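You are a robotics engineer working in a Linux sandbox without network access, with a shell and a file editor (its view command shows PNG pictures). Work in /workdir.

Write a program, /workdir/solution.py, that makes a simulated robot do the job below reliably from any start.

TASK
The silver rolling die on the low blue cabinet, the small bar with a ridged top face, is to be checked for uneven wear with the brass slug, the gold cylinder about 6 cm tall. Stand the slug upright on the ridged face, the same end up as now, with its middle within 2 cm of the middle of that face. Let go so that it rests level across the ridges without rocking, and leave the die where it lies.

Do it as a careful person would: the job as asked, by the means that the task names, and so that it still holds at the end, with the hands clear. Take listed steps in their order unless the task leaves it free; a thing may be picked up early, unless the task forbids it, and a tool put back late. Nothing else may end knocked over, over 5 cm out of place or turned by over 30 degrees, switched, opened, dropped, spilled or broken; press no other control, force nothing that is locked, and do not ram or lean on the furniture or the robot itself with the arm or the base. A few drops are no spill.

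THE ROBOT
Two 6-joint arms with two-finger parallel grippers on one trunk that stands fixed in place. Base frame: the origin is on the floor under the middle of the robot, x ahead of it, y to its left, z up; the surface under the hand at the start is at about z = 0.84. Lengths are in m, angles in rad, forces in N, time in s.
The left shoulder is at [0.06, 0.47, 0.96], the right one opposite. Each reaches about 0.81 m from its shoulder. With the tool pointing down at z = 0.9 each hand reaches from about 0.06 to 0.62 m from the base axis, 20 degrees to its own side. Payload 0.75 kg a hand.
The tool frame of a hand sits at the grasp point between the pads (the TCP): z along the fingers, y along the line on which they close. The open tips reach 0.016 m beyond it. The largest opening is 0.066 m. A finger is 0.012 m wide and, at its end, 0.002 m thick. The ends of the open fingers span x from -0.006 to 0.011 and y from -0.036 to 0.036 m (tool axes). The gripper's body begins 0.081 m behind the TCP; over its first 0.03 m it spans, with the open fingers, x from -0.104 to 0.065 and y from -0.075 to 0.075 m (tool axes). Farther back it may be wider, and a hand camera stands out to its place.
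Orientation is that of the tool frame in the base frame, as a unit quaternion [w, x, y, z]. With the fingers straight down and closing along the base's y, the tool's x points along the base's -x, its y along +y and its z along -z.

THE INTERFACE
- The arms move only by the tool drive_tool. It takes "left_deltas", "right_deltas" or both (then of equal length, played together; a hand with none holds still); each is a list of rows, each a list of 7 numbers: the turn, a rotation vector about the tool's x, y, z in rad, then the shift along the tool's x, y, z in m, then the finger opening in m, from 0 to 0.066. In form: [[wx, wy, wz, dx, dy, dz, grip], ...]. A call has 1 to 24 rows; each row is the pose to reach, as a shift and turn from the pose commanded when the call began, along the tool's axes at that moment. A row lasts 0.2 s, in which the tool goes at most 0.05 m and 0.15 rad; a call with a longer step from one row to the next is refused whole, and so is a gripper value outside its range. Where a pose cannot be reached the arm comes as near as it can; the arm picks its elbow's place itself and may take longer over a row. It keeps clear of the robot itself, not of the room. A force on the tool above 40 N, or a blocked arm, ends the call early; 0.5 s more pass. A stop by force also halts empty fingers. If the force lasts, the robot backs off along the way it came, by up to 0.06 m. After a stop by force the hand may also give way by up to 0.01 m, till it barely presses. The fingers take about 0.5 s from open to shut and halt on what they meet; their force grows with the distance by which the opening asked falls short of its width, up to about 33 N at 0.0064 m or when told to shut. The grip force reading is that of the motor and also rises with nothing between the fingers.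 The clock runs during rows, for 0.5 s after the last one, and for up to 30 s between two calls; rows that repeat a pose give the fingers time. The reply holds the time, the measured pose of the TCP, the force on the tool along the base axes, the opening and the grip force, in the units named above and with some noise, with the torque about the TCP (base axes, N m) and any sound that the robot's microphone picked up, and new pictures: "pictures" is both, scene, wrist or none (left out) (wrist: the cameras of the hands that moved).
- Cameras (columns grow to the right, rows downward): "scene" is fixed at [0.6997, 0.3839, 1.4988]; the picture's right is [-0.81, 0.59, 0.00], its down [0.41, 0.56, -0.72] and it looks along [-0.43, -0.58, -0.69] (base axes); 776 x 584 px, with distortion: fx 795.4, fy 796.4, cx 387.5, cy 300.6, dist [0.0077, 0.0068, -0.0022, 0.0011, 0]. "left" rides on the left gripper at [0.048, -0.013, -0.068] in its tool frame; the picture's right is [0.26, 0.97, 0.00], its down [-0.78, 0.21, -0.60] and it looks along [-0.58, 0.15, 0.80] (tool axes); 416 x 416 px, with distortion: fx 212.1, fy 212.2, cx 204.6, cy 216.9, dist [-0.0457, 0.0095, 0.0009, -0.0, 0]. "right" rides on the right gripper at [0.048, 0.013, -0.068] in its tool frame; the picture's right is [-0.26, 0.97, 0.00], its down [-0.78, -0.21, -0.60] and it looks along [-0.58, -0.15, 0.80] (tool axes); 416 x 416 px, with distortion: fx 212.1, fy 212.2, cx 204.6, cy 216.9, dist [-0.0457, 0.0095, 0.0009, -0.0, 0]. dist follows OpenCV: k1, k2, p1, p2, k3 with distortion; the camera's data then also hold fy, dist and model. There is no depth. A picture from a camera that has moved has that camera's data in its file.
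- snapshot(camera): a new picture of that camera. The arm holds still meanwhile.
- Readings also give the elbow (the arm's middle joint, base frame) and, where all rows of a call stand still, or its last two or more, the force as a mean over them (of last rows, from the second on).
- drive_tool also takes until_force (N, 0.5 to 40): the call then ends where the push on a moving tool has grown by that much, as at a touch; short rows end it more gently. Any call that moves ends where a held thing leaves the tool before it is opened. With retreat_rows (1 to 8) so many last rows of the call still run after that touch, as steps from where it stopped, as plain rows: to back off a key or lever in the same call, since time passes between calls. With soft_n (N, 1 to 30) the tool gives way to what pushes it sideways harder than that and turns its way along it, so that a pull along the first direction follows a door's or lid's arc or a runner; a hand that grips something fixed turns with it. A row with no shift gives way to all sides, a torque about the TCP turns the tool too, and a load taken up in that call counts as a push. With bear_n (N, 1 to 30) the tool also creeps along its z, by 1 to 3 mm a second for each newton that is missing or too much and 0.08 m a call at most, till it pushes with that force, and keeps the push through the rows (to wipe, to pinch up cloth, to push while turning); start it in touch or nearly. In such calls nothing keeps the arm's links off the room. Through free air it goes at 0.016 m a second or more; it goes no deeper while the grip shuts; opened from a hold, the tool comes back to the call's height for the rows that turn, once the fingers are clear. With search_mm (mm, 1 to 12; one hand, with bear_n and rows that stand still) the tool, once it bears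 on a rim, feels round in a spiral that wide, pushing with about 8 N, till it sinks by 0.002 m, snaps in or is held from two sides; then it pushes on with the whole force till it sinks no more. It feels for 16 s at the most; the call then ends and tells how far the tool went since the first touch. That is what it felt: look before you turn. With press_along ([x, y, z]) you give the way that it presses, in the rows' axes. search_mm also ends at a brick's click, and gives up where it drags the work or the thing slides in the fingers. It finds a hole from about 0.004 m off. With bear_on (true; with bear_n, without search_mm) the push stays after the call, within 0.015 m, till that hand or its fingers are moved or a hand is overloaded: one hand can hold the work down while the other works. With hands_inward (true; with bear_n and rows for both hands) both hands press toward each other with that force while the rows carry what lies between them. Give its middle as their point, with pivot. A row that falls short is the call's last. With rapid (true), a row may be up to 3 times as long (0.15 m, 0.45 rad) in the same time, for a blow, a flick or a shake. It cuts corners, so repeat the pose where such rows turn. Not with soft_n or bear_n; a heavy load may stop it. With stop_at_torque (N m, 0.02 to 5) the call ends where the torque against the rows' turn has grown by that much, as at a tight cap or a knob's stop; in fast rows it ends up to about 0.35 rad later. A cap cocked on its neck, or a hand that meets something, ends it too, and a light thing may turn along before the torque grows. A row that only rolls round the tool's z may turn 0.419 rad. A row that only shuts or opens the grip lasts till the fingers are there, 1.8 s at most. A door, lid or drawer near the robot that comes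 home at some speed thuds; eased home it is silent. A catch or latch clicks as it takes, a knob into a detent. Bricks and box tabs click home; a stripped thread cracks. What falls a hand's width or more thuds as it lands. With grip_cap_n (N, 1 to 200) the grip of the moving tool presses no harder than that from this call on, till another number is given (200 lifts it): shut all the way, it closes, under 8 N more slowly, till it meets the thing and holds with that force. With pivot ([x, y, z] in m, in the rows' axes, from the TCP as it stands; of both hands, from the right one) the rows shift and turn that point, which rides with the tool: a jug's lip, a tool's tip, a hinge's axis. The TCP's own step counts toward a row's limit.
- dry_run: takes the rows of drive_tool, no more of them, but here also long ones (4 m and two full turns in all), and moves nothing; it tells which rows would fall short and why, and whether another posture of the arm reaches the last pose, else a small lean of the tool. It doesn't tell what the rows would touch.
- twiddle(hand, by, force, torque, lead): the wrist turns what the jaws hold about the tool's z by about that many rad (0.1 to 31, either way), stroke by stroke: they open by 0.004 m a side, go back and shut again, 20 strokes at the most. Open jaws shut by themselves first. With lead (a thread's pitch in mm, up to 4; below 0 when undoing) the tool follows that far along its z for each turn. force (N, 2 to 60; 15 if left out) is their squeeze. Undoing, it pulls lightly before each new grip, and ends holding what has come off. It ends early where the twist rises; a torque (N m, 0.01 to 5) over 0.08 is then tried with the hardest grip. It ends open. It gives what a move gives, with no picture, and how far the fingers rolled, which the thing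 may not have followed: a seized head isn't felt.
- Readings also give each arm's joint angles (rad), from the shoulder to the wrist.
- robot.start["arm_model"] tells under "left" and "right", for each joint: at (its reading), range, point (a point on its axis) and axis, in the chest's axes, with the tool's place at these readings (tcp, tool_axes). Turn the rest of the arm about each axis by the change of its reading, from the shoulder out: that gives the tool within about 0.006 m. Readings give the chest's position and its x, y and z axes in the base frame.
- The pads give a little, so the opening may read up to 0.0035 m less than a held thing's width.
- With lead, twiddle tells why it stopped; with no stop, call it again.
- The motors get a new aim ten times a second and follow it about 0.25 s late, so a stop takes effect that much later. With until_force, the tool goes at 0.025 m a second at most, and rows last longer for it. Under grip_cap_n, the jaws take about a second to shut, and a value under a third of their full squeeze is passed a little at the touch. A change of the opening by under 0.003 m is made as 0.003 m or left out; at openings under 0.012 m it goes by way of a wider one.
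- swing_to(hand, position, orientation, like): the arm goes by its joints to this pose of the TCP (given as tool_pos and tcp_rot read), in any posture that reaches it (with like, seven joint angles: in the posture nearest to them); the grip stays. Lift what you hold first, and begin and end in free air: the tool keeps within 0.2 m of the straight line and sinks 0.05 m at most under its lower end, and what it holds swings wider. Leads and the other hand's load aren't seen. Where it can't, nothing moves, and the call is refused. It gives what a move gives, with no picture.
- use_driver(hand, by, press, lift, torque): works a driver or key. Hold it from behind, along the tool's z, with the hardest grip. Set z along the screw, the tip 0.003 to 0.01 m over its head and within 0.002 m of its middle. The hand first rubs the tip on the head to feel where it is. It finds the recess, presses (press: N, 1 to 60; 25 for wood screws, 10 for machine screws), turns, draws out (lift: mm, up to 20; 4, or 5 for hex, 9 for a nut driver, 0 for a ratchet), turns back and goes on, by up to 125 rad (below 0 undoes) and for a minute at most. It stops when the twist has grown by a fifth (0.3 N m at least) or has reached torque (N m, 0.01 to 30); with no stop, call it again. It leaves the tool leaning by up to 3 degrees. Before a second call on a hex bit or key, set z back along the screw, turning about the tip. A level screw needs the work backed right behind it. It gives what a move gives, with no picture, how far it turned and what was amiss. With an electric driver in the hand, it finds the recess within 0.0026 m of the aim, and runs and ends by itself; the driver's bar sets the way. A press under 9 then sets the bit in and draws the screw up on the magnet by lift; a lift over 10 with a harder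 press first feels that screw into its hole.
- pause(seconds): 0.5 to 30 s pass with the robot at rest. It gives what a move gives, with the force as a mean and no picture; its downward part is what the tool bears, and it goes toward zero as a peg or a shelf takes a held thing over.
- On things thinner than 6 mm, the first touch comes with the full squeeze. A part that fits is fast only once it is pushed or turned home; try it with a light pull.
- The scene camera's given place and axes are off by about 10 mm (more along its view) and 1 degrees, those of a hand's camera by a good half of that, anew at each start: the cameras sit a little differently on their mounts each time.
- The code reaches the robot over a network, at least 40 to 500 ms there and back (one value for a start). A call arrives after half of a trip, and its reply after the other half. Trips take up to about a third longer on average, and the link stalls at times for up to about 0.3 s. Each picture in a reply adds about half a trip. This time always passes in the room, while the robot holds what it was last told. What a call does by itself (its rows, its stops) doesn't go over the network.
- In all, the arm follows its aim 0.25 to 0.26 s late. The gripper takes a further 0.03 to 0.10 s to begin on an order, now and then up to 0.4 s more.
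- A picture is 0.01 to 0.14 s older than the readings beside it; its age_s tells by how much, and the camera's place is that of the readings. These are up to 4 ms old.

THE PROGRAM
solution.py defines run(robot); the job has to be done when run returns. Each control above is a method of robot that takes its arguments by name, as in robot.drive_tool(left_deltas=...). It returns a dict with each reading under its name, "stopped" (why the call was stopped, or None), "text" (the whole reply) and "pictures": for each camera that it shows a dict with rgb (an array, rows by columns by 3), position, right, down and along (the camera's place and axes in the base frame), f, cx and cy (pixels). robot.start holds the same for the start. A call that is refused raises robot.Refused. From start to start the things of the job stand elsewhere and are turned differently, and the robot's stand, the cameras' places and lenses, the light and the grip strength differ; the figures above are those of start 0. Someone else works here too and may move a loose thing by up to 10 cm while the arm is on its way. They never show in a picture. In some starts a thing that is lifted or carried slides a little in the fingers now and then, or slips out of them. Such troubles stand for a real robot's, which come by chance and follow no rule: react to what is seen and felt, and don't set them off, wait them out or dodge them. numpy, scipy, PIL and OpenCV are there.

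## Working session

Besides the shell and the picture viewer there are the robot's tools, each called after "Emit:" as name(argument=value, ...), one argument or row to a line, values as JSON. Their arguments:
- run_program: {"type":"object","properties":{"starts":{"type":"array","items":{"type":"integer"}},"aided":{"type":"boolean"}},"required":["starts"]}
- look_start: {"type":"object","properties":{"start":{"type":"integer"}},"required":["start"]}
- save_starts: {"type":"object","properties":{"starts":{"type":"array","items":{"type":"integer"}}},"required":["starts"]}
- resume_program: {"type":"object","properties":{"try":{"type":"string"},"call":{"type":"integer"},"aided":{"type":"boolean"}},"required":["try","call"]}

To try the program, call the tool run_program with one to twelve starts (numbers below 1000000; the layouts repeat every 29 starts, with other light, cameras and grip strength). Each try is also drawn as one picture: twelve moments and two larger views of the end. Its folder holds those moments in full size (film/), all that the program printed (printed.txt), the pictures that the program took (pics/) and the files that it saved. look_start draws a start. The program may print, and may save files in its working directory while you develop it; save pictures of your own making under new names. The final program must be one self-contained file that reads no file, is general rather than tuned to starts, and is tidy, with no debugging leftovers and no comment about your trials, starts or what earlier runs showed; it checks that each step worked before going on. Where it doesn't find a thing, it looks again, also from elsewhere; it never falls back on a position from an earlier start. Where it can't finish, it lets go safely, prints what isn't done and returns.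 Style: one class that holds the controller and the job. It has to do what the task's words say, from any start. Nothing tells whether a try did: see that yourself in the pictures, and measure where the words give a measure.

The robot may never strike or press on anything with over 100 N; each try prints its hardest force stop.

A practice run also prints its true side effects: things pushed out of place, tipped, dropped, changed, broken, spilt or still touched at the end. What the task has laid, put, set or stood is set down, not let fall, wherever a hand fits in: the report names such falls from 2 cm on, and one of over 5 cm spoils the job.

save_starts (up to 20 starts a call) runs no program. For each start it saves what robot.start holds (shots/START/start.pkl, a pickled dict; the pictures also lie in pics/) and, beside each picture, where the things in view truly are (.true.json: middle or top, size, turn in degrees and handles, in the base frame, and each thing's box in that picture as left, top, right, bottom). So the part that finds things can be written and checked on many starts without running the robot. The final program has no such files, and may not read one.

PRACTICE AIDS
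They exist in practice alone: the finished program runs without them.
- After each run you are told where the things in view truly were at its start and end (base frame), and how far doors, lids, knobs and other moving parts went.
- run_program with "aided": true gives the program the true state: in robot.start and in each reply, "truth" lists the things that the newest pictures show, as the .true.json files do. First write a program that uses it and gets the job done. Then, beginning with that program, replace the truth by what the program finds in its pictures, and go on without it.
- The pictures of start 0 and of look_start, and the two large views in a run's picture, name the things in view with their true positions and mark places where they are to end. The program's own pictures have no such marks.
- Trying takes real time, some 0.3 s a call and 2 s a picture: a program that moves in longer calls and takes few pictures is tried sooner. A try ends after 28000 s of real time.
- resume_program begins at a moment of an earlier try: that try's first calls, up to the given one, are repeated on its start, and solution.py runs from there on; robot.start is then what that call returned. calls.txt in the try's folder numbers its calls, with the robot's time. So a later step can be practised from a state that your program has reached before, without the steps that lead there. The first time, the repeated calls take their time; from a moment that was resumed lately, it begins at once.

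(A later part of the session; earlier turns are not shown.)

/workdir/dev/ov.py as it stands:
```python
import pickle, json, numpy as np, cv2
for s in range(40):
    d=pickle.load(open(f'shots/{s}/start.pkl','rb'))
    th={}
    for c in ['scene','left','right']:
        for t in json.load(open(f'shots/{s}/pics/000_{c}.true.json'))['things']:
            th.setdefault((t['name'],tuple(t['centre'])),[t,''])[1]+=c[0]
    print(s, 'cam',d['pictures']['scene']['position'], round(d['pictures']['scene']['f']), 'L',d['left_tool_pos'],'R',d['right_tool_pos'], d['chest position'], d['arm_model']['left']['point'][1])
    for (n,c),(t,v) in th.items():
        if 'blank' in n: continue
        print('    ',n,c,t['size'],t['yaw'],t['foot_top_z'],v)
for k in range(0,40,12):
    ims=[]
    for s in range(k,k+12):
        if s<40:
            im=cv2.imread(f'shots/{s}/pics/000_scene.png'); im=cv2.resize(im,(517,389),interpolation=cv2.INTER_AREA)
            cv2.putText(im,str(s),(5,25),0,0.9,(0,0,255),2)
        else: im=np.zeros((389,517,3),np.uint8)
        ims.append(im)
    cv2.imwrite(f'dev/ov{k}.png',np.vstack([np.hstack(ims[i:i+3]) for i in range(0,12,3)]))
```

```bash
cd /workdir; sed -i "s/print('    ',n,c,t\['size'\],t\['yaw'\],t\['foot_top_z'\],v)/print('    ',n,c,t.get('size'),t.get('yaw'),t.get('foot_top_z'),v)/; s/tuple(t\['centre'\])/tuple(t.get('centre',t.get('top',[])))/" dev/ov.py; python3 dev/ov.py
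```

```text
0 cam [0.6997 0.3839 1.4988] 795 L [0.3312, 0.1249, 1.0506] R [0.3028, -0.1844, 1.1306] [0.0001, 0.0001, 0.9602] [0.06, 0.47, 0.0]
     brass slug (0.58, 0.033, 0.87) [0.03, 0.029, 0.06] 121.0 [0.84, 0.9] slr
     rolling die (0.406, -0.091, 0.851) [0.1, 0.04, 0.022] -80.0 [0.84, 0.862] slr
     steel plate (0.326, -0.175, 0.847) [0.11, 0.06, 0.014] -86.0 [0.84, 0.854] slr
     steel plate (0.487, -0.173, 0.847) [0.11, 0.06, 0.014] -84.0 [0.84, 0.854] slr
     parts bin (0.46, -0.405, 0.877) [0.13, 0.26, 0.075] -90.0 [0.84, 0.915] slr
1 cam [ 0.6153 -0.5677  1.5141] 795 L [0.2816, 0.0682, 1.0501] R [0.3455, -0.2363, 1.0972] [0.0001, -0.0, 0.9598] [0.06, 0.47, 0.0]
     brass slug (0.608, -0.041, 0.87) [0.03, 0.029, 0.06] 145.0 [0.84, 0.9] slr
     rolling die (0.354, -0.061, 0.851) [0.1, 0.04, 0.022] -68.0 [0.84, 0.862] slr
     steel plate (0.326, -0.225, 0.847) [0.11, 0.06, 0.014] -86.0 [0.84, 0.854] slr
     steel plate (0.487, -0.223, 0.847) [0.11, 0.06, 0.014] -84.0 [0.84, 0.854] slr
     parts bin (0.46, -0.455, 0.877) [0.13, 0.26, 0.075] -90.0 [0.84, 0.915] slr
     roller cabinet dies drawer (0.468, -0.303, 0.69) None None None slr
2 cam [ 0.6492 -0.409   1.5624] 792 L [0.2841, 0.0601, 1.0745] R [0.3393, -0.2442, 1.108] [0.0001, 0.0001, 0.9598] [0.06, 0.47, 0.0]
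     brass slug (0.544, -0.181, 0.87) [0.03, 0.029, 0.06] -136.0 [0.84, 0.9] slr
     rolling die (0.51, -0.089, 0.851) [0.1, 0.04, 0.022] -39.0 [0.84, 0.862] slr
     steel plate (0.471, -0.225, 0.847) [0.11, 0.06, 0.014] -86.0 [0.84, 0.854] slr
     parts bin (0.46, -0.455, 0.877) [0.13, 0.26, 0.075] -90.0 [0.84, 0.915] slr
     steel plate (0.632, -0.223, 0.847) [0.11, 0.06, 0.014] -84.0 [0.84, 0.854] slr
     roller cabinet dies drawer (0.468, -0.303, 0.69) None None None slr
3 cam [0.7568 0.4256 1.4589] 795 L [0.2738, 0.0965, 1.109] R [0.3248, -0.1418, 1.0511] [0.0, 0.0, 0.96] [0.06, 0.47, 0.0]
     brass slug (0.634, -0.057, 0.87) [0.03, 0.029, 0.06] 7.0 [0.84, 0.9] slr
     rolling die (0.602, 0.056, 0.851) [0.1, 0.04, 0.022] 42.0 [0.84, 0.862] slr
     steel plate (0.549, -0.175, 0.847) [0.11, 0.06, 0.014] -86.0 [0.84, 0.854] slr
     parts bin (0.46, -0.405, 0.877) [0.13, 0.26, 0.075] -90.0 [0.84, 0.915] slr
     roller cabinet dies drawer (0.468, -0.252, 0.69) None None None slr
     steel plate (0.71, -0.173, 0.847) [0.11, 0.06, 0.014] -84.0 [0.84, 0.854] slr
4 cam [ 0.8127 -0.3365  1.4893] 795 L [0.3146, 0.1621, 1.0511] R [0.2694, -0.1076, 1.0753] [0.0, -0.0001, 0.96] [0.06, 0.47, 0.0]
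     brass slug (0.644, 0.06, 0.87) [0.03, 0.029, 0.06] -7.0 [0.84, 0.9] slr
     rolling die (0.537, -0.034, 0.851) [0.1, 0.04, 0.022] 60.0 [0.84, 0.862] slr
     steel plate (0.505, -0.225, 0.847) [0.11, 0.06, 0.014] -86.0 [0.84, 0.854] slr
     parts bin (0.41, -0.455, 0.877) [0.13, 0.26, 0.075] -90.0 [0.84, 0.915] slr
5 cam [ 0.9209 -0.4572  1.4153] 762 L [0.3337, 0.1189, 1.0507] R [0.3172, -0.1574, 1.0516] [-0.0, 0.0001, 0.9599] [0.06, 0.47, 0.0]
     brass slug (0.695, -0.132, 0.87) [0.03, 0.029, 0.06] -125.0 [0.84, 0.9] slr
     rolling die (0.474, -0.034, 0.851) [0.1, 0.04, 0.022] -175.0 [0.84, 0.862] slr
     steel plate (0.508, -0.225, 0.847) [0.11, 0.06, 0.014] -86.0 [0.84, 0.854] slr
     parts bin (0.46, -0.455, 0.877) [0.13, 0.26, 0.075] -90.0 [0.84, 0.915] slr
     steel plate (0.669, -0.223, 0.847) [0.11, 0.06, 0.014] -84.0 [0.84, 0.854] slr
     roller cabinet dies drawer (0.468, -0.303, 0.69) None None None slr
6 cam [0.7005 0.4639 1.4   ] 795 L [0.3384, 0.1062, 1.0502] R [0.3042, -0.1813, 1.072] [0.0, -0.0002, 0.96] [0.06, 0.47, 0.0]
     brass slug (0.558, -0.09, 0.87) [0.03, 0.029, 0.06] -111.0 [0.84, 0.9] slr
     rolling die (0.312, -0.082, 0.851) [0.1, 0.04, 0.022] 121.0 [0.84, 0.862] slr
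     steel plate (0.324, -0.225, 0.847) [0.11, 0.06, 0.014] -86.0 [0.84, 0.854] slr
     steel plate (0.485, -0.223, 0.847) [0.11, 0.06, 0.014] -84.0 [0.84, 0.854] slr
     parts bin (0.41, -0.455, 0.877) [0.13, 0.26, 0.075] -90.0 [0.84, 0.915] slr
     roller cabinet dies drawer (0.418, -0.303, 0.69) None None None slr
7 cam [0.8476 0.1491 1.4937] 795 L [0.2812, 0.0713, 1.0506] R [0.3615, -0.21, 1.0518] [0.0, 0.0, 0.9602] [0.06, 0.47, 0.0]
     brass slug (0.555, -0.162, 0.87) [0.03, 0.029, 0.06] 158.0 [0.84, 0.9] slr
     rolling die (0.495, -0.03, 0.851) [0.1, 0.04, 0.022] 58.0 [0.84, 0.862] slr
     steel plate (0.478, -0.275, 0.847) [0.11, 0.06, 0.014] -86.0 [0.84, 0.854] slr
     steel plate (0.639, -0.273, 0.847) [0.11, 0.06, 0.014] -84.0 [0.84, 0.854] slr
     parts bin (0.41, -0.505, 0.877) [0.13, 0.26, 0.075] -90.0 [0.84, 0.915] slr
8 cam [ 0.6194 -0.4345  1.4356] 795 L [0.2594, 0.1303, 1.1055] R [0.3157, -0.1608, 1.0521] [0.0001, 0.0001, 0.96] [0.06, 0.47, 0.0]
     brass slug (0.419, 0.074, 0.87) [0.03, 0.029, 0.06] 174.0 [0.84, 0.9] slr
     rolling die (0.359, -0.05, 0.851) [0.1, 0.04, 0.022] 75.0 [0.84, 0.862] slr
     steel plate (0.352, -0.175, 0.847) [0.11, 0.06, 0.014] -86.0 [0.84, 0.854] slr
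     steel plate (0.513, -0.173, 0.847) [0.11, 0.06, 0.014] -84.0 [0.84, 0.854] slr
     parts bin (0.46, -0.405, 0.877) [0.13, 0.26, 0.075] -90.0 [0.84, 0.915] slr
     roller cabinet dies drawer (0.468, -0.252, 0.69) None None None slr
9 cam [1.0463 0.2885 1.6616] 621 L [0.3719, 0.6574, 1.0359] R [0.3621, -0.2098, 1.0523] [0.0, 0.0001, 0.96] [0.06, 0.47, 0.0]
     brass slug (0.494, -0.007, 0.87) [0.03, 0.029, 0.06] -9.0 [0.84, 0.9] slr
     rolling die (0.469, -0.194, 0.851) [0.1, 0.04, 0.022] 63.0 [0.84, 0.862] slr
     steel plate (0.413, -0.317, 0.847) [0.11, 0.06, 0.014] -86.0 [0.84, 0.854] slr
     steel plate (0.574, -0.315, 0.847) [0.11, 0.06, 0.014] -84.0 [0.84, 0.854] slr
     parts bin (0.46, -0.455, 0.877) [0.13, 0.26, 0.075] -90.0 [0.84, 0.915] slr
     roller cabinet dies drawer (0.468, -0.303, 0.69) None None None slr
10 cam [ 0.9504 -0.4312  1.6657] 685 L [0.279, 0.0797, 1.0504] R [0.3086, -0.7359, 1.0385] [-0.0001, -0.0002, 0.96] [0.06, 0.47, 0.0]
     brass slug (0.573, -0.091, 0.87) [0.03, 0.029, 0.06] -112.0 [0.84, 0.9] slr
     rolling die (0.38, 0.023, 0.851) [0.1, 0.04, 0.022] -63.0 [0.84, 0.862] slr
     parts bin (0.46, -0.455, 0.877) [0.13, 0.26, 0.075] -90.0 [0.84, 0.915] slr
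     steel plate (0.38, -0.225, 0.847) [0.11, 0.06, 0.014] -86.0 [0.84, 0.854] slr
11 cam [ 1.0951 -0.4663  1.5876] 795 L [0.3296, 0.1303, 1.0505] R [0.3185, -0.1556, 1.0511] [0.0, -0.0002, 0.9599] [0.06, 0.47, 0.0]
     brass slug (0.516, 0.068, 0.87) [0.03, 0.029, 0.06] -7.0 [0.84, 0.9] slr
     rolling die (0.414, -0.033, 0.851) [0.1, 0.04, 0.022] -67.0 [0.84, 0.862] slr
     steel plate (0.429, -0.225, 0.847) [0.11, 0.06, 0.014] -86.0 [0.84, 0.854] slr
     steel plate (0.59, -0.223, 0.847) [0.11, 0.06, 0.014] -84.0 [0.84, 0.854] slr
     parts bin (0.51, -0.455, 0.877) [0.13, 0.26, 0.075] -90.0 [0.84, 0.915] slr
     roller cabinet dies drawer (0.518, -0.302, 0.69) None None None slr
12 cam [0.7636 0.1757 1.512 ] 795 L [0.2764, 0.0881, 1.0737] R [0.3159, -0.1585, 1.051] [0.0, -0.0, 0.96] [0.06, 0.47, 0.0]
     brass slug (0.508, -0.049, 0.87) [0.03, 0.029, 0.06] 9.0 [0.84, 0.9] slr
     rolling die (0.33, -0.066, 0.851) [0.1, 0.04, 0.022] -118.0 [0.84, 0.862] slr
     steel plate (0.327, -0.225, 0.847) [0.11, 0.06, 0.014] -86.0 [0.84, 0.854] slr
     steel plate (0.488, -0.223, 0.847) [0.11, 0.06, 0.014] -84.0 [0.84, 0.854] slr
     parts bin (0.46, -0.455, 0.877) [0.13, 0.26, 0.075] -90.0 [0.84, 0.915] slr
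     roller cabinet dies drawer (0.468, -0.303, 0.69) None None None slr
13 cam [ 0.8067 -0.0821  1.5556] 762 L [0.2858, 0.0485, 1.0817] R [0.3034, -0.1832, 1.118] [0.0002, 0.0002, 0.96] [0.06, 0.47, 0.0]
     brass slug (0.536, -0.148, 0.87) [0.03, 0.029, 0.06] 86.0 [0.84, 0.9] slr
     rolling die (0.384, -0.069, 0.851) [0.1, 0.04, 0.022] -46.0 [0.84, 0.862] slr
     steel plate (0.413, -0.238, 0.847) [0.11, 0.06, 0.014] -86.0 [0.84, 0.854] slr
     steel plate (0.574, -0.236, 0.847) [0.11, 0.06, 0.014] -84.0 [0.84, 0.854] slr
     parts bin (0.46, -0.505, 0.877) [0.13, 0.26, 0.075] -90.0 [0.84, 0.915] slr
14 cam [ 0.8274 -0.0999  1.6855] 571 L [0.3955, 0.4702, 1.0367] R [0.2898, -0.375, 1.1501] [-0.0002, 0.0001, 0.9598] [0.06, 0.47, 0.0]
     brass slug (0.42, -0.208, 0.87) [0.03, 0.029, 0.06] -150.0 [0.84, 0.9] slr
     rolling die (0.332, -0.19, 0.851) [0.1, 0.04, 0.022] 80.0 [0.84, 0.862] slr
     steel plate (0.413, -0.31, 0.847) [0.11, 0.06, 0.014] -86.0 [0.84, 0.854] slr
     parts bin (0.46, -0.505, 0.877) [0.13, 0.26, 0.075] -90.0 [0.84, 0.915] slr
     steel plate (0.574, -0.309, 0.847) [0.11, 0.06, 0.014] -84.0 [0.84, 0.854] slr
15 cam [ 0.9042 -0.5707  1.7763] 795 L [0.3276, 0.136, 1.0507] R [0.3485, -0.2319, 1.0911] [-0.0001, -0.0001, 0.96] [0.06, 0.47, 0.0]
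     brass slug (0.566, -0.128, 0.87) [0.03, 0.029, 0.06] 160.0 [0.84, 0.9] slr
     rolling die (0.377, 0.036, 0.851) [0.1, 0.04, 0.022] -159.0 [0.84, 0.862] slr
     steel plate (0.475, -0.175, 0.847) [0.11, 0.06, 0.014] -86.0 [0.84, 0.854] slr
     parts bin (0.46, -0.405, 0.877) [0.13, 0.26, 0.075] -90.0 [0.84, 0.915] slr
     steel plate (0.636, -0.173, 0.847) [0.11, 0.06, 0.014] -84.0 [0.84, 0.854] slr
     roller cabinet dies drawer (0.468, -0.253, 0.69) None None None slr
16 cam [ 0.6148 -0.2876  1.5638] 795 L [0.2914, 0.2015, 1.1131] R [0.2811, -0.0705, 1.0501] [-0.0, 0.0, 0.9599] [0.06, 0.47, 0.0]
     brass slug (0.564, 0.118, 0.87) [0.03, 0.029, 0.06] 65.0 [0.84, 0.9] slr
     rolling die (0.445, 0.051, 0.851) [0.1, 0.04, 0.022] -14.0 [0.84, 0.862] slr
     steel plate (0.446, -0.175, 0.847) [0.11, 0.06, 0.014] -86.0 [0.84, 0.854] slr
     steel plate (0.607, -0.173, 0.847) [0.11, 0.06, 0.014] -84.0 [0.84, 0.854] slr
     parts bin (0.46, -0.405, 0.877) [0.13, 0.26, 0.075] -90.0 [0.84, 0.915] slr
     roller cabinet dies drawer (0.468, -0.252, 0.69) None None None slr
17 cam [0.8035 0.1021 1.3842] 792 L [0.3325, 0.1228, 1.05] R [0.3662, -0.2029, 1.0518] [0.0001, 0.0002, 0.96] [0.06, 0.47, 0.0]
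     brass slug (0.387, -0.076, 0.87) [0.03, 0.029, 0.06] -158.0 [0.84, 0.9] slr
     rolling die (0.391, 0.027, 0.851) [0.1, 0.04, 0.022] -105.0 [0.84, 0.862] slr
     steel plate (0.363, -0.269, 0.847) [0.11, 0.06, 0.014] -86.0 [0.84, 0.854] slr
     steel plate (0.524, -0.267, 0.847) [0.11, 0.06, 0.014] -84.0 [0.84, 0.854] slr
     parts bin (0.41, -0.455, 0.877) [0.13, 0.26, 0.075] -90.0 [0.84, 0.915] slr
18 cam [ 0.7819 -0.0491  1.6064] 684 L [0.28, 0.0771, 1.0951] R [0.4057, -0.2965, 1.0517] [-0.0001, 0.0, 0.96] [0.06, 0.47, 0.0]
     brass slug (0.587, -0.086, 0.87) [0.03, 0.029, 0.06] 78.0 [0.84, 0.9] slr
     rolling die (0.352, -0.067, 0.851) [0.1, 0.04, 0.022] -175.0 [0.84, 0.862] slr
     steel plate (0.352, -0.225, 0.847) [0.11, 0.06, 0.014] -86.0 [0.84, 0.854] slr
     steel plate (0.513, -0.223, 0.847) [0.11, 0.06, 0.014] -84.0 [0.84, 0.854] slr
     parts bin (0.46, -0.455, 0.877) [0.13, 0.26, 0.075] -90.0 [0.84, 0.915] slr
     roller cabinet dies drawer (0.468, -0.303, 0.69) None None None slr
19 cam [0.8827 0.1871 1.7109] 615 L [0.3514, 0.6877, 1.0389] R [0.3134, -0.165, 1.113] [0.0, 0.0001, 0.96] [0.06, 0.47, 0.0]
     brass slug (0.502, 0.001, 0.87) [0.03, 0.029, 0.06] 9.0 [0.84, 0.9] slr
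     rolling die (0.386, -0.097, 0.851) [0.1, 0.04, 0.022] -104.0 [0.84, 0.862] slr
     steel plate (0.413, -0.292, 0.847) [0.11, 0.06, 0.014] -86.0 [0.84, 0.854] slr
     steel plate (0.574, -0.29, 0.847) [0.11, 0.06, 0.014] -84.0 [0.84, 0.854] slr
     parts bin (0.46, -0.455, 0.877) [0.13, 0.26, 0.075] -90.0 [0.84, 0.915] slr
20 cam [0.7659 0.3443 1.4939] 782 L [0.3576, 0.2171, 1.0518] R [0.3223, -0.1479, 1.0514] [0.0003, 0.0003, 0.96] [0.06, 0.47, 0.0]
     brass slug (0.535, 0.117, 0.87) [0.03, 0.029, 0.06] -14.0 [0.84, 0.9] slr
     rolling die (0.413, -0.065, 0.851) [0.1, 0.04, 0.022] 154.0 [0.84, 0.862] slr
     steel plate (0.39, -0.175, 0.847) [0.11, 0.06, 0.014] -86.0 [0.84, 0.854] slr
     steel plate (0.551, -0.173, 0.847) [0.11, 0.06, 0.014] -84.0 [0.84, 0.854] slr
     parts bin (0.51, -0.405, 0.877) [0.13, 0.26, 0.075] -90.0 [0.84, 0.915] slr
     roller cabinet dies drawer (0.518, -0.252, 0.69) None None None slr
21 cam [ 0.7156 -0.3815  1.5212] 795 L [0.2882, 0.0333, 1.0498] R [0.327, -0.2607, 1.0517] [0.0, -0.0, 0.9601] [0.06, 0.47, 0.0]
     brass slug (0.458, -0.217, 0.87) [0.03, 0.029, 0.06] -157.0 [0.84, 0.9] slr
     rolling die (0.471, -0.129, 0.851) [0.1, 0.04, 0.022] -122.0 [0.84, 0.862] slr
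     steel plate (0.363, -0.311, 0.847) [0.11, 0.06, 0.014] -86.0 [0.84, 0.854] slr
     parts bin (0.41, -0.455, 0.877) [0.13, 0.26, 0.075] -90.0 [0.84, 0.915] slr
     steel plate (0.524, -0.31, 0.847) [0.11, 0.06, 0.014] -84.0 [0.84, 0.854] slr
     roller cabinet dies drawer (0.418, -0.303, 0.69) None None None slr
22 cam [ 0.7842 -0.2207  1.4854] 795 L [0.3326, 0.1221, 1.0505] R [0.3265, -0.137, 1.0513] [-0.0001, 0.0001, 0.96] [0.06, 0.47, 0.0]
     brass slug (0.504, -0.043, 0.87) [0.03, 0.029, 0.06] 60.0 [0.84, 0.9] slr
     rolling die (0.414, -0.043, 0.851) [0.1, 0.04, 0.022] -58.0 [0.84, 0.862] slr
     steel plate (0.406, -0.275, 0.847) [0.11, 0.06, 0.014] -86.0 [0.84, 0.854] slr
     steel plate (0.567, -0.273, 0.847) [0.11, 0.06, 0.014] -84.0 [0.84, 0.854] slr
     parts bin (0.41, -0.505, 0.877) [0.13, 0.26, 0.075] -90.0 [0.84, 0.915] slr
     roller cabinet dies drawer (0.418, -0.352, 0.69) None None None slr
23 cam [0.6792 0.4853 1.3507] 795 L [0.2698, 0.1077, 1.0951] R [0.3068, -0.1777, 1.127] [0.0001, -0.0, 0.9599] [0.06, 0.47, 0.0]
     brass slug (0.569, -0.008, 0.87) [0.03, 0.029, 0.06] -97.0 [0.84, 0.9] slr
     rolling die (0.492, -0.082, 0.851) [0.1, 0.04, 0.022] 79.0 [0.84, 0.862] slr
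     steel plate (0.413, -0.204, 0.847) [0.11, 0.06, 0.014] -86.0 [0.84, 0.854] slr
     steel plate (0.574, -0.202, 0.847) [0.11, 0.06, 0.014] -84.0 [0.84, 0.854] slr
     parts bin (0.46, -0.505, 0.877) [0.13, 0.26, 0.075] -90.0 [0.84, 0.915] slr
24 cam [ 0.749  -0.1223  1.5215] 789 L [0.283, 0.0639, 1.0723] R [0.3454, -0.236, 1.0926] [0.0001, -0.0002, 0.96] [0.06, 0.47, 0.0]
     brass slug (0.452, -0.031, 0.87) [0.03, 0.029, 0.06] -58.0 [0.84, 0.9] slr
     rolling die (0.333, -0.051, 0.851) [0.1, 0.04, 0.022] 93.0 [0.84, 0.862] slr
     steel plate (0.378, -0.225, 0.847) [0.11, 0.06, 0.014] -86.0 [0.84, 0.854] slr
     steel plate (0.539, -0.223, 0.847) [0.11, 0.06, 0.014] -84.0 [0.84, 0.854] slr
     parts bin (0.46, -0.455, 0.877) [0.13, 0.26, 0.075] -90.0 [0.84, 0.915] slr
     roller cabinet dies drawer (0.468, -0.303, 0.69) None None None slr
25 cam [0.8154 0.094  1.505 ] 779 L [0.2775, 0.0858, 1.0502] R [0.3215, -0.1489, 1.0516] [0.0001, 0.0, 0.9598] [0.06, 0.47, 0.0]
     brass slug (0.522, 0.004, 0.87) [0.03, 0.029, 0.06] -14.0 [0.84, 0.9] slr
     rolling die (0.378, -0.026, 0.851) [0.1, 0.04, 0.022] 76.0 [0.84, 0.862] slr
     steel plate (0.333, -0.225, 0.847) [0.11, 0.06, 0.014] -86.0 [0.84, 0.854] slr
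     steel plate (0.494, -0.223, 0.847) [0.11, 0.06, 0.014] -84.0 [0.84, 0.854] slr
     parts bin (0.46, -0.455, 0.877) [0.13, 0.26, 0.075] -90.0 [0.84, 0.915] slr
     roller cabinet dies drawer (0.468, -0.303, 0.69) None None None slr
26 cam [ 0.7521 -0.4755  1.4256] 795 L [0.2816, 0.0705, 1.0505] R [0.2943, -0.1974, 1.1287] [0.0, -0.0001, 0.9598] [0.06, 0.47, 0.0]
     brass slug (0.557, -0.132, 0.87) [0.03, 0.029, 0.06] 101.0 [0.84, 0.9] slr
     rolling die (0.519, -0.028, 0.851) [0.1, 0.04, 0.022] 110.0 [0.84, 0.862] slr
     steel plate (0.463, -0.268, 0.847) [0.11, 0.06, 0.014] -86.0 [0.84, 0.854] slr
     parts bin (0.51, -0.405, 0.877) [0.13, 0.26, 0.075] -90.0 [0.84, 0.915] slr
     steel plate (0.624, -0.266, 0.847) [0.11, 0.06, 0.014] -84.0 [0.84, 0.854] slr
27 cam [0.7473 0.2681 1.5066] 795 L [0.288, 0.0322, 1.0497] R [0.3367, -0.248, 1.0969] [-0.0001, 0.0002, 0.9599] [0.06, 0.47, 0.0]
     brass slug (0.615, -0.116, 0.87) [0.03, 0.029, 0.06] -107.0 [0.84, 0.9] slr
     rolling die (0.48, -0.104, 0.851) [0.1, 0.04, 0.022] -56.0 [0.84, 0.862] slr
     steel plate (0.524, -0.275, 0.847) [0.11, 0.06, 0.014] -86.0 [0.84, 0.854] slr
     parts bin (0.46, -0.505, 0.877) [0.13, 0.26, 0.075] -90.0 [0.84, 0.915] slr
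     steel plate (0.685, -0.273, 0.847) [0.11, 0.06, 0.014] -84.0 [0.84, 0.854] slr
     roller cabinet dies drawer (0.468, -0.352, 0.69) None None None slr
28 cam [-0.0305 -0.3749  1.5474] 795 L [0.2667, 0.1146, 1.099] R [0.3548, -0.2222, 1.0757] [0.0001, 0.0, 0.9599] [0.06, 0.47, 0.0]
     brass slug (0.356, 0.039, 0.87) [0.03, 0.029, 0.06] -131.0 [0.84, 0.9] slr
     rolling die (0.419, -0.086, 0.851) [0.1, 0.04, 0.022] -128.0 [0.84, 0.862] slr
     steel plate (0.33, -0.225, 0.847) [0.11, 0.06, 0.014] -86.0 [0.84, 0.854] slr
     steel plate (0.491, -0.223, 0.847) [0.11, 0.06, 0.014] -84.0 [0.84, 0.854] slr
     parts bin (0.46, -0.455, 0.877) [0.13, 0.26, 0.075] -90.0 [0.84, 0.915] slr
     roller cabinet dies drawer (0.468, -0.303, 0.69) None None None slr
29 cam [0.9357 0.5455 1.652 ] 652 L [0.3406, 0.7013, 1.0395] R [0.3049, -0.1805, 1.0873] [0.0001, 0.0001, 0.9601] [0.06, 0.47, 0.0]
     brass slug (0.58, 0.033, 0.87) [0.03, 0.029, 0.06] 121.0 [0.84, 0.9] slr
     rolling die (0.406, -0.091, 0.851) [0.1, 0.04, 0.022] -80.0 [0.84, 0.862] slr
     steel plate (0.326, -0.175, 0.847) [0.11, 0.06, 0.014] -86.0 [0.84, 0.854] slr
     steel plate (0.487, -0.173, 0.847) [0.11, 0.06, 0.014] -84.0 [0.84, 0.854] slr
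     parts bin (0.46, -0.405, 0.877) [0.13, 0.26, 0.075] -90.0 [0.84, 0.915] slr
     roller cabinet dies drawer (0.468, -0.252, 0.69) None None None slr
30 cam [0.554  0.5258 1.4758] 795 L [0.28, 0.0763, 1.0499] R [0.2636, -0.1208, 1.0927] [-0.0, -0.0, 0.96] [0.06, 0.47, 0.0]
     brass slug (0.608, -0.041, 0.87) [0.03, 0.029, 0.06] 145.0 [0.84, 0.9] slr
     rolling die (0.354, -0.061, 0.851) [0.1, 0.04, 0.022] -68.0 [0.84, 0.862] slr
     steel plate (0.326, -0.225, 0.847) [0.11, 0.06, 0.014] -86.0 [0.84, 0.854] slr
     steel plate (0.487, -0.223, 0.847) [0.11, 0.06, 0.014] -84.0 [0.84, 0.854] slr
31 cam [ 0.9521 -0.2401  1.3915] 795 L [0.2889, 0.0259, 1.0495] R [0.3548, -0.2216, 1.0511] [0.0001, -0.0, 0.9598] [0.06, 0.47, 0.0]
     brass slug (0.544, -0.181, 0.87) [0.03, 0.029, 0.06] -136.0 [0.84, 0.9] slr
     rolling die (0.51, -0.089, 0.851) [0.1, 0.04, 0.022] -39.0 [0.84, 0.862] slr
     steel plate (0.471, -0.225, 0.847) [0.11, 0.06, 0.014] -86.0 [0.84, 0.854] slr
     parts bin (0.46, -0.455, 0.877) [0.13, 0.26, 0.075] -90.0 [0.84, 0.915] slr
     steel plate (0.632, -0.223, 0.847) [0.11, 0.06, 0.014] -84.0 [0.84, 0.854] slr
     roller cabinet dies drawer (0.468, -0.303, 0.69) None None None slr
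32 cam [ 0.8375 -0.2664  1.5253] 795 L [0.3267, 0.1366, 1.0512] R [0.3327, -0.1216, 1.0506] [-0.0, -0.0001, 0.9599] [0.06, 0.47, 0.0]
     brass slug (0.634, -0.057, 0.87) [0.03, 0.029, 0.06] 7.0 [0.84, 0.9] slr
     rolling die (0.602, 0.056, 0.851) [0.1, 0.04, 0.022] 42.0 [0.84, 0.862] slr
     steel plate (0.549, -0.175, 0.847) [0.11, 0.06, 0.014] -86.0 [0.84, 0.854] slr
     parts bin (0.46, -0.405, 0.877) [0.13, 0.26, 0.075] -90.0 [0.84, 0.915] slr
     roller cabinet dies drawer (0.468, -0.253, 0.69) None None None slr
     steel plate (0.71, -0.173, 0.847) [0.11, 0.06, 0.014] -84.0 [0.84, 0.854] slr
33 cam [ 0.8516 -0.306   1.4918] 795 L [0.3272, 0.1342, 1.0509] R [0.2709, -0.1032, 1.0858] [-0.0002, 0.0001, 0.9601] [0.06, 0.47, 0.0]
     brass slug (0.644, 0.06, 0.87) [0.03, 0.029, 0.06] -7.0 [0.84, 0.9] slr
     rolling die (0.537, -0.034, 0.851) [0.1, 0.04, 0.022] 60.0 [0.84, 0.862] slr
     steel plate (0.505, -0.225, 0.847) [0.11, 0.06, 0.014] -86.0 [0.84, 0.854] slr
     parts bin (0.41, -0.455, 0.877) [0.13, 0.26, 0.075] -90.0 [0.84, 0.915] slr
34 cam [0.8362 0.4232 1.3999] 795 L [0.283, 0.0647, 1.0502] R [0.3623, -0.2095, 1.0516] [0.0002, -0.0001, 0.96] [0.06, 0.47, 0.0]
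     brass slug (0.695, -0.132, 0.87) [0.03, 0.029, 0.06] -125.0 [0.84, 0.9] slr
     rolling die (0.474, -0.034, 0.851) [0.1, 0.04, 0.022] -175.0 [0.84, 0.862] slr
     steel plate (0.508, -0.225, 0.847) [0.11, 0.06, 0.014] -86.0 [0.84, 0.854] slr
     parts bin (0.46, -0.455, 0.877) [0.13, 0.26, 0.075] -90.0 [0.84, 0.915] slr
     steel plate (0.669, -0.223, 0.847) [0.11, 0.06, 0.014] -84.0 [0.84, 0.854] slr
     roller cabinet dies drawer (0.468, -0.303, 0.69) None None None slr
35 cam [ 0.7457 -0.1993  1.5997] 669 L [0.283, 0.0634, 1.0498] R [0.3047, -0.1804, 1.0855] [-0.0, 0.0001, 0.9598] [0.06, 0.47, 0.0]
     brass slug (0.558, -0.09, 0.87) [0.03, 0.029, 0.06] -111.0 [0.84, 0.9] slr
     rolling die (0.312, -0.082, 0.851) [0.1, 0.04, 0.022] 121.0 [0.84, 0.862] slr
     steel plate (0.324, -0.225, 0.847) [0.11, 0.06, 0.014] -86.0 [0.84, 0.854] slr
     steel plate (0.485, -0.223, 0.847) [0.11, 0.06, 0.014] -84.0 [0.84, 0.854] slr
     parts bin (0.41, -0.455, 0.877) [0.13, 0.26, 0.075] -90.0 [0.84, 0.915] slr
     roller cabinet dies drawer (0.418, -0.303, 0.69) None None None slr
36 cam [0.6472 0.4549 1.3975] 795 L [0.2843, 0.0585, 1.0502] R [0.303, -0.1834, 1.1266] [0.0, -0.0, 0.9598] [0.06, 0.47, 0.0]
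     brass slug (0.555, -0.162, 0.87) [0.03, 0.029, 0.06] 158.0 [0.84, 0.9] slr
     rolling die (0.495, -0.03, 0.851) [0.1, 0.04, 0.022] 58.0 [0.84, 0.862] slr
     steel plate (0.478, -0.275, 0.847) [0.11, 0.06, 0.014] -86.0 [0.84, 0.854] slr
     parts bin (0.41, -0.505, 0.877) [0.13, 0.26, 0.075] -90.0 [0.84, 0.915] slr
     steel plate (0.639, -0.273, 0.847) [0.11, 0.06, 0.014] -84.0 [0.84, 0.854] slr
37 cam [ 0.5539 -0.298   1.5654] 795 L [0.274, 0.0953, 1.1102] R [0.3366, -0.1108, 1.0514] [0.0, 0.0, 0.9599] [0.06, 0.47, 0.0]
     brass slug (0.419, 0.074, 0.87) [0.03, 0.029, 0.06] 174.0 [0.84, 0.9] slr
     rolling die (0.359, -0.05, 0.851) [0.1, 0.04, 0.022] 75.0 [0.84, 0.862] slr
     steel plate (0.352, -0.175, 0.847) [0.11, 0.06, 0.014] -86.0 [0.84, 0.854] slr
     steel plate (0.513, -0.173, 0.847) [0.11, 0.06, 0.014] -84.0 [0.84, 0.854] slr
     parts bin (0.46, -0.405, 0.877) [0.13, 0.26, 0.075] -90.0 [0.84, 0.915] slr
     roller cabinet dies drawer (0.468, -0.253, 0.69) None None None slr
38 cam [0.9291 0.8666 1.957 ] 795 L [0.3719, 0.6577, 1.0361] R [0.3265, -0.2616, 1.1175] [0.0002, 0.0001, 0.9599] [0.06, 0.47, 0.0]
     brass slug (0.494, -0.007, 0.87) [0.03, 0.029, 0.06] -9.0 [0.84, 0.9] slr
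     rolling die (0.469, -0.194, 0.851) [0.1, 0.04, 0.022] 63.0 [0.84, 0.862] slr
     steel plate (0.413, -0.317, 0.847) [0.11, 0.06, 0.014] -86.0 [0.84, 0.854] slr
     parts bin (0.46, -0.455, 0.877) [0.13, 0.26, 0.075] -90.0 [0.84, 0.915] slr
     steel plate (0.574, -0.315, 0.847) [0.11, 0.06, 0.014] -84.0 [0.84, 0.854] slr
39 cam [ 0.7812 -0.3982  1.4706] 767 L [0.2729, 0.0981, 1.0741] R [0.3144, -0.1633, 1.1076] [-0.0001, 0.0001, 0.9599] [0.06, 0.47, 0.0]
     brass slug (0.573, -0.091, 0.87) [0.03, 0.029, 0.06] -112.0 [0.84, 0.9] slr
     rolling die (0.38, 0.023, 0.851) [0.1, 0.04, 0.022] -63.0 [0.84, 0.862] slr
     steel plate (0.38, -0.225, 0.847) [0.11, 0.06, 0.014] -86.0 [0.84, 0.854] slr
     steel plate (0.541, -0.223, 0.847) [0.11, 0.06, 0.014] -84.0 [0.84, 0.854] slr
     parts bin (0.46, -0.455, 0.877) [0.13, 0.26, 0.075] -90.0 [0.84, 0.915] slr
```

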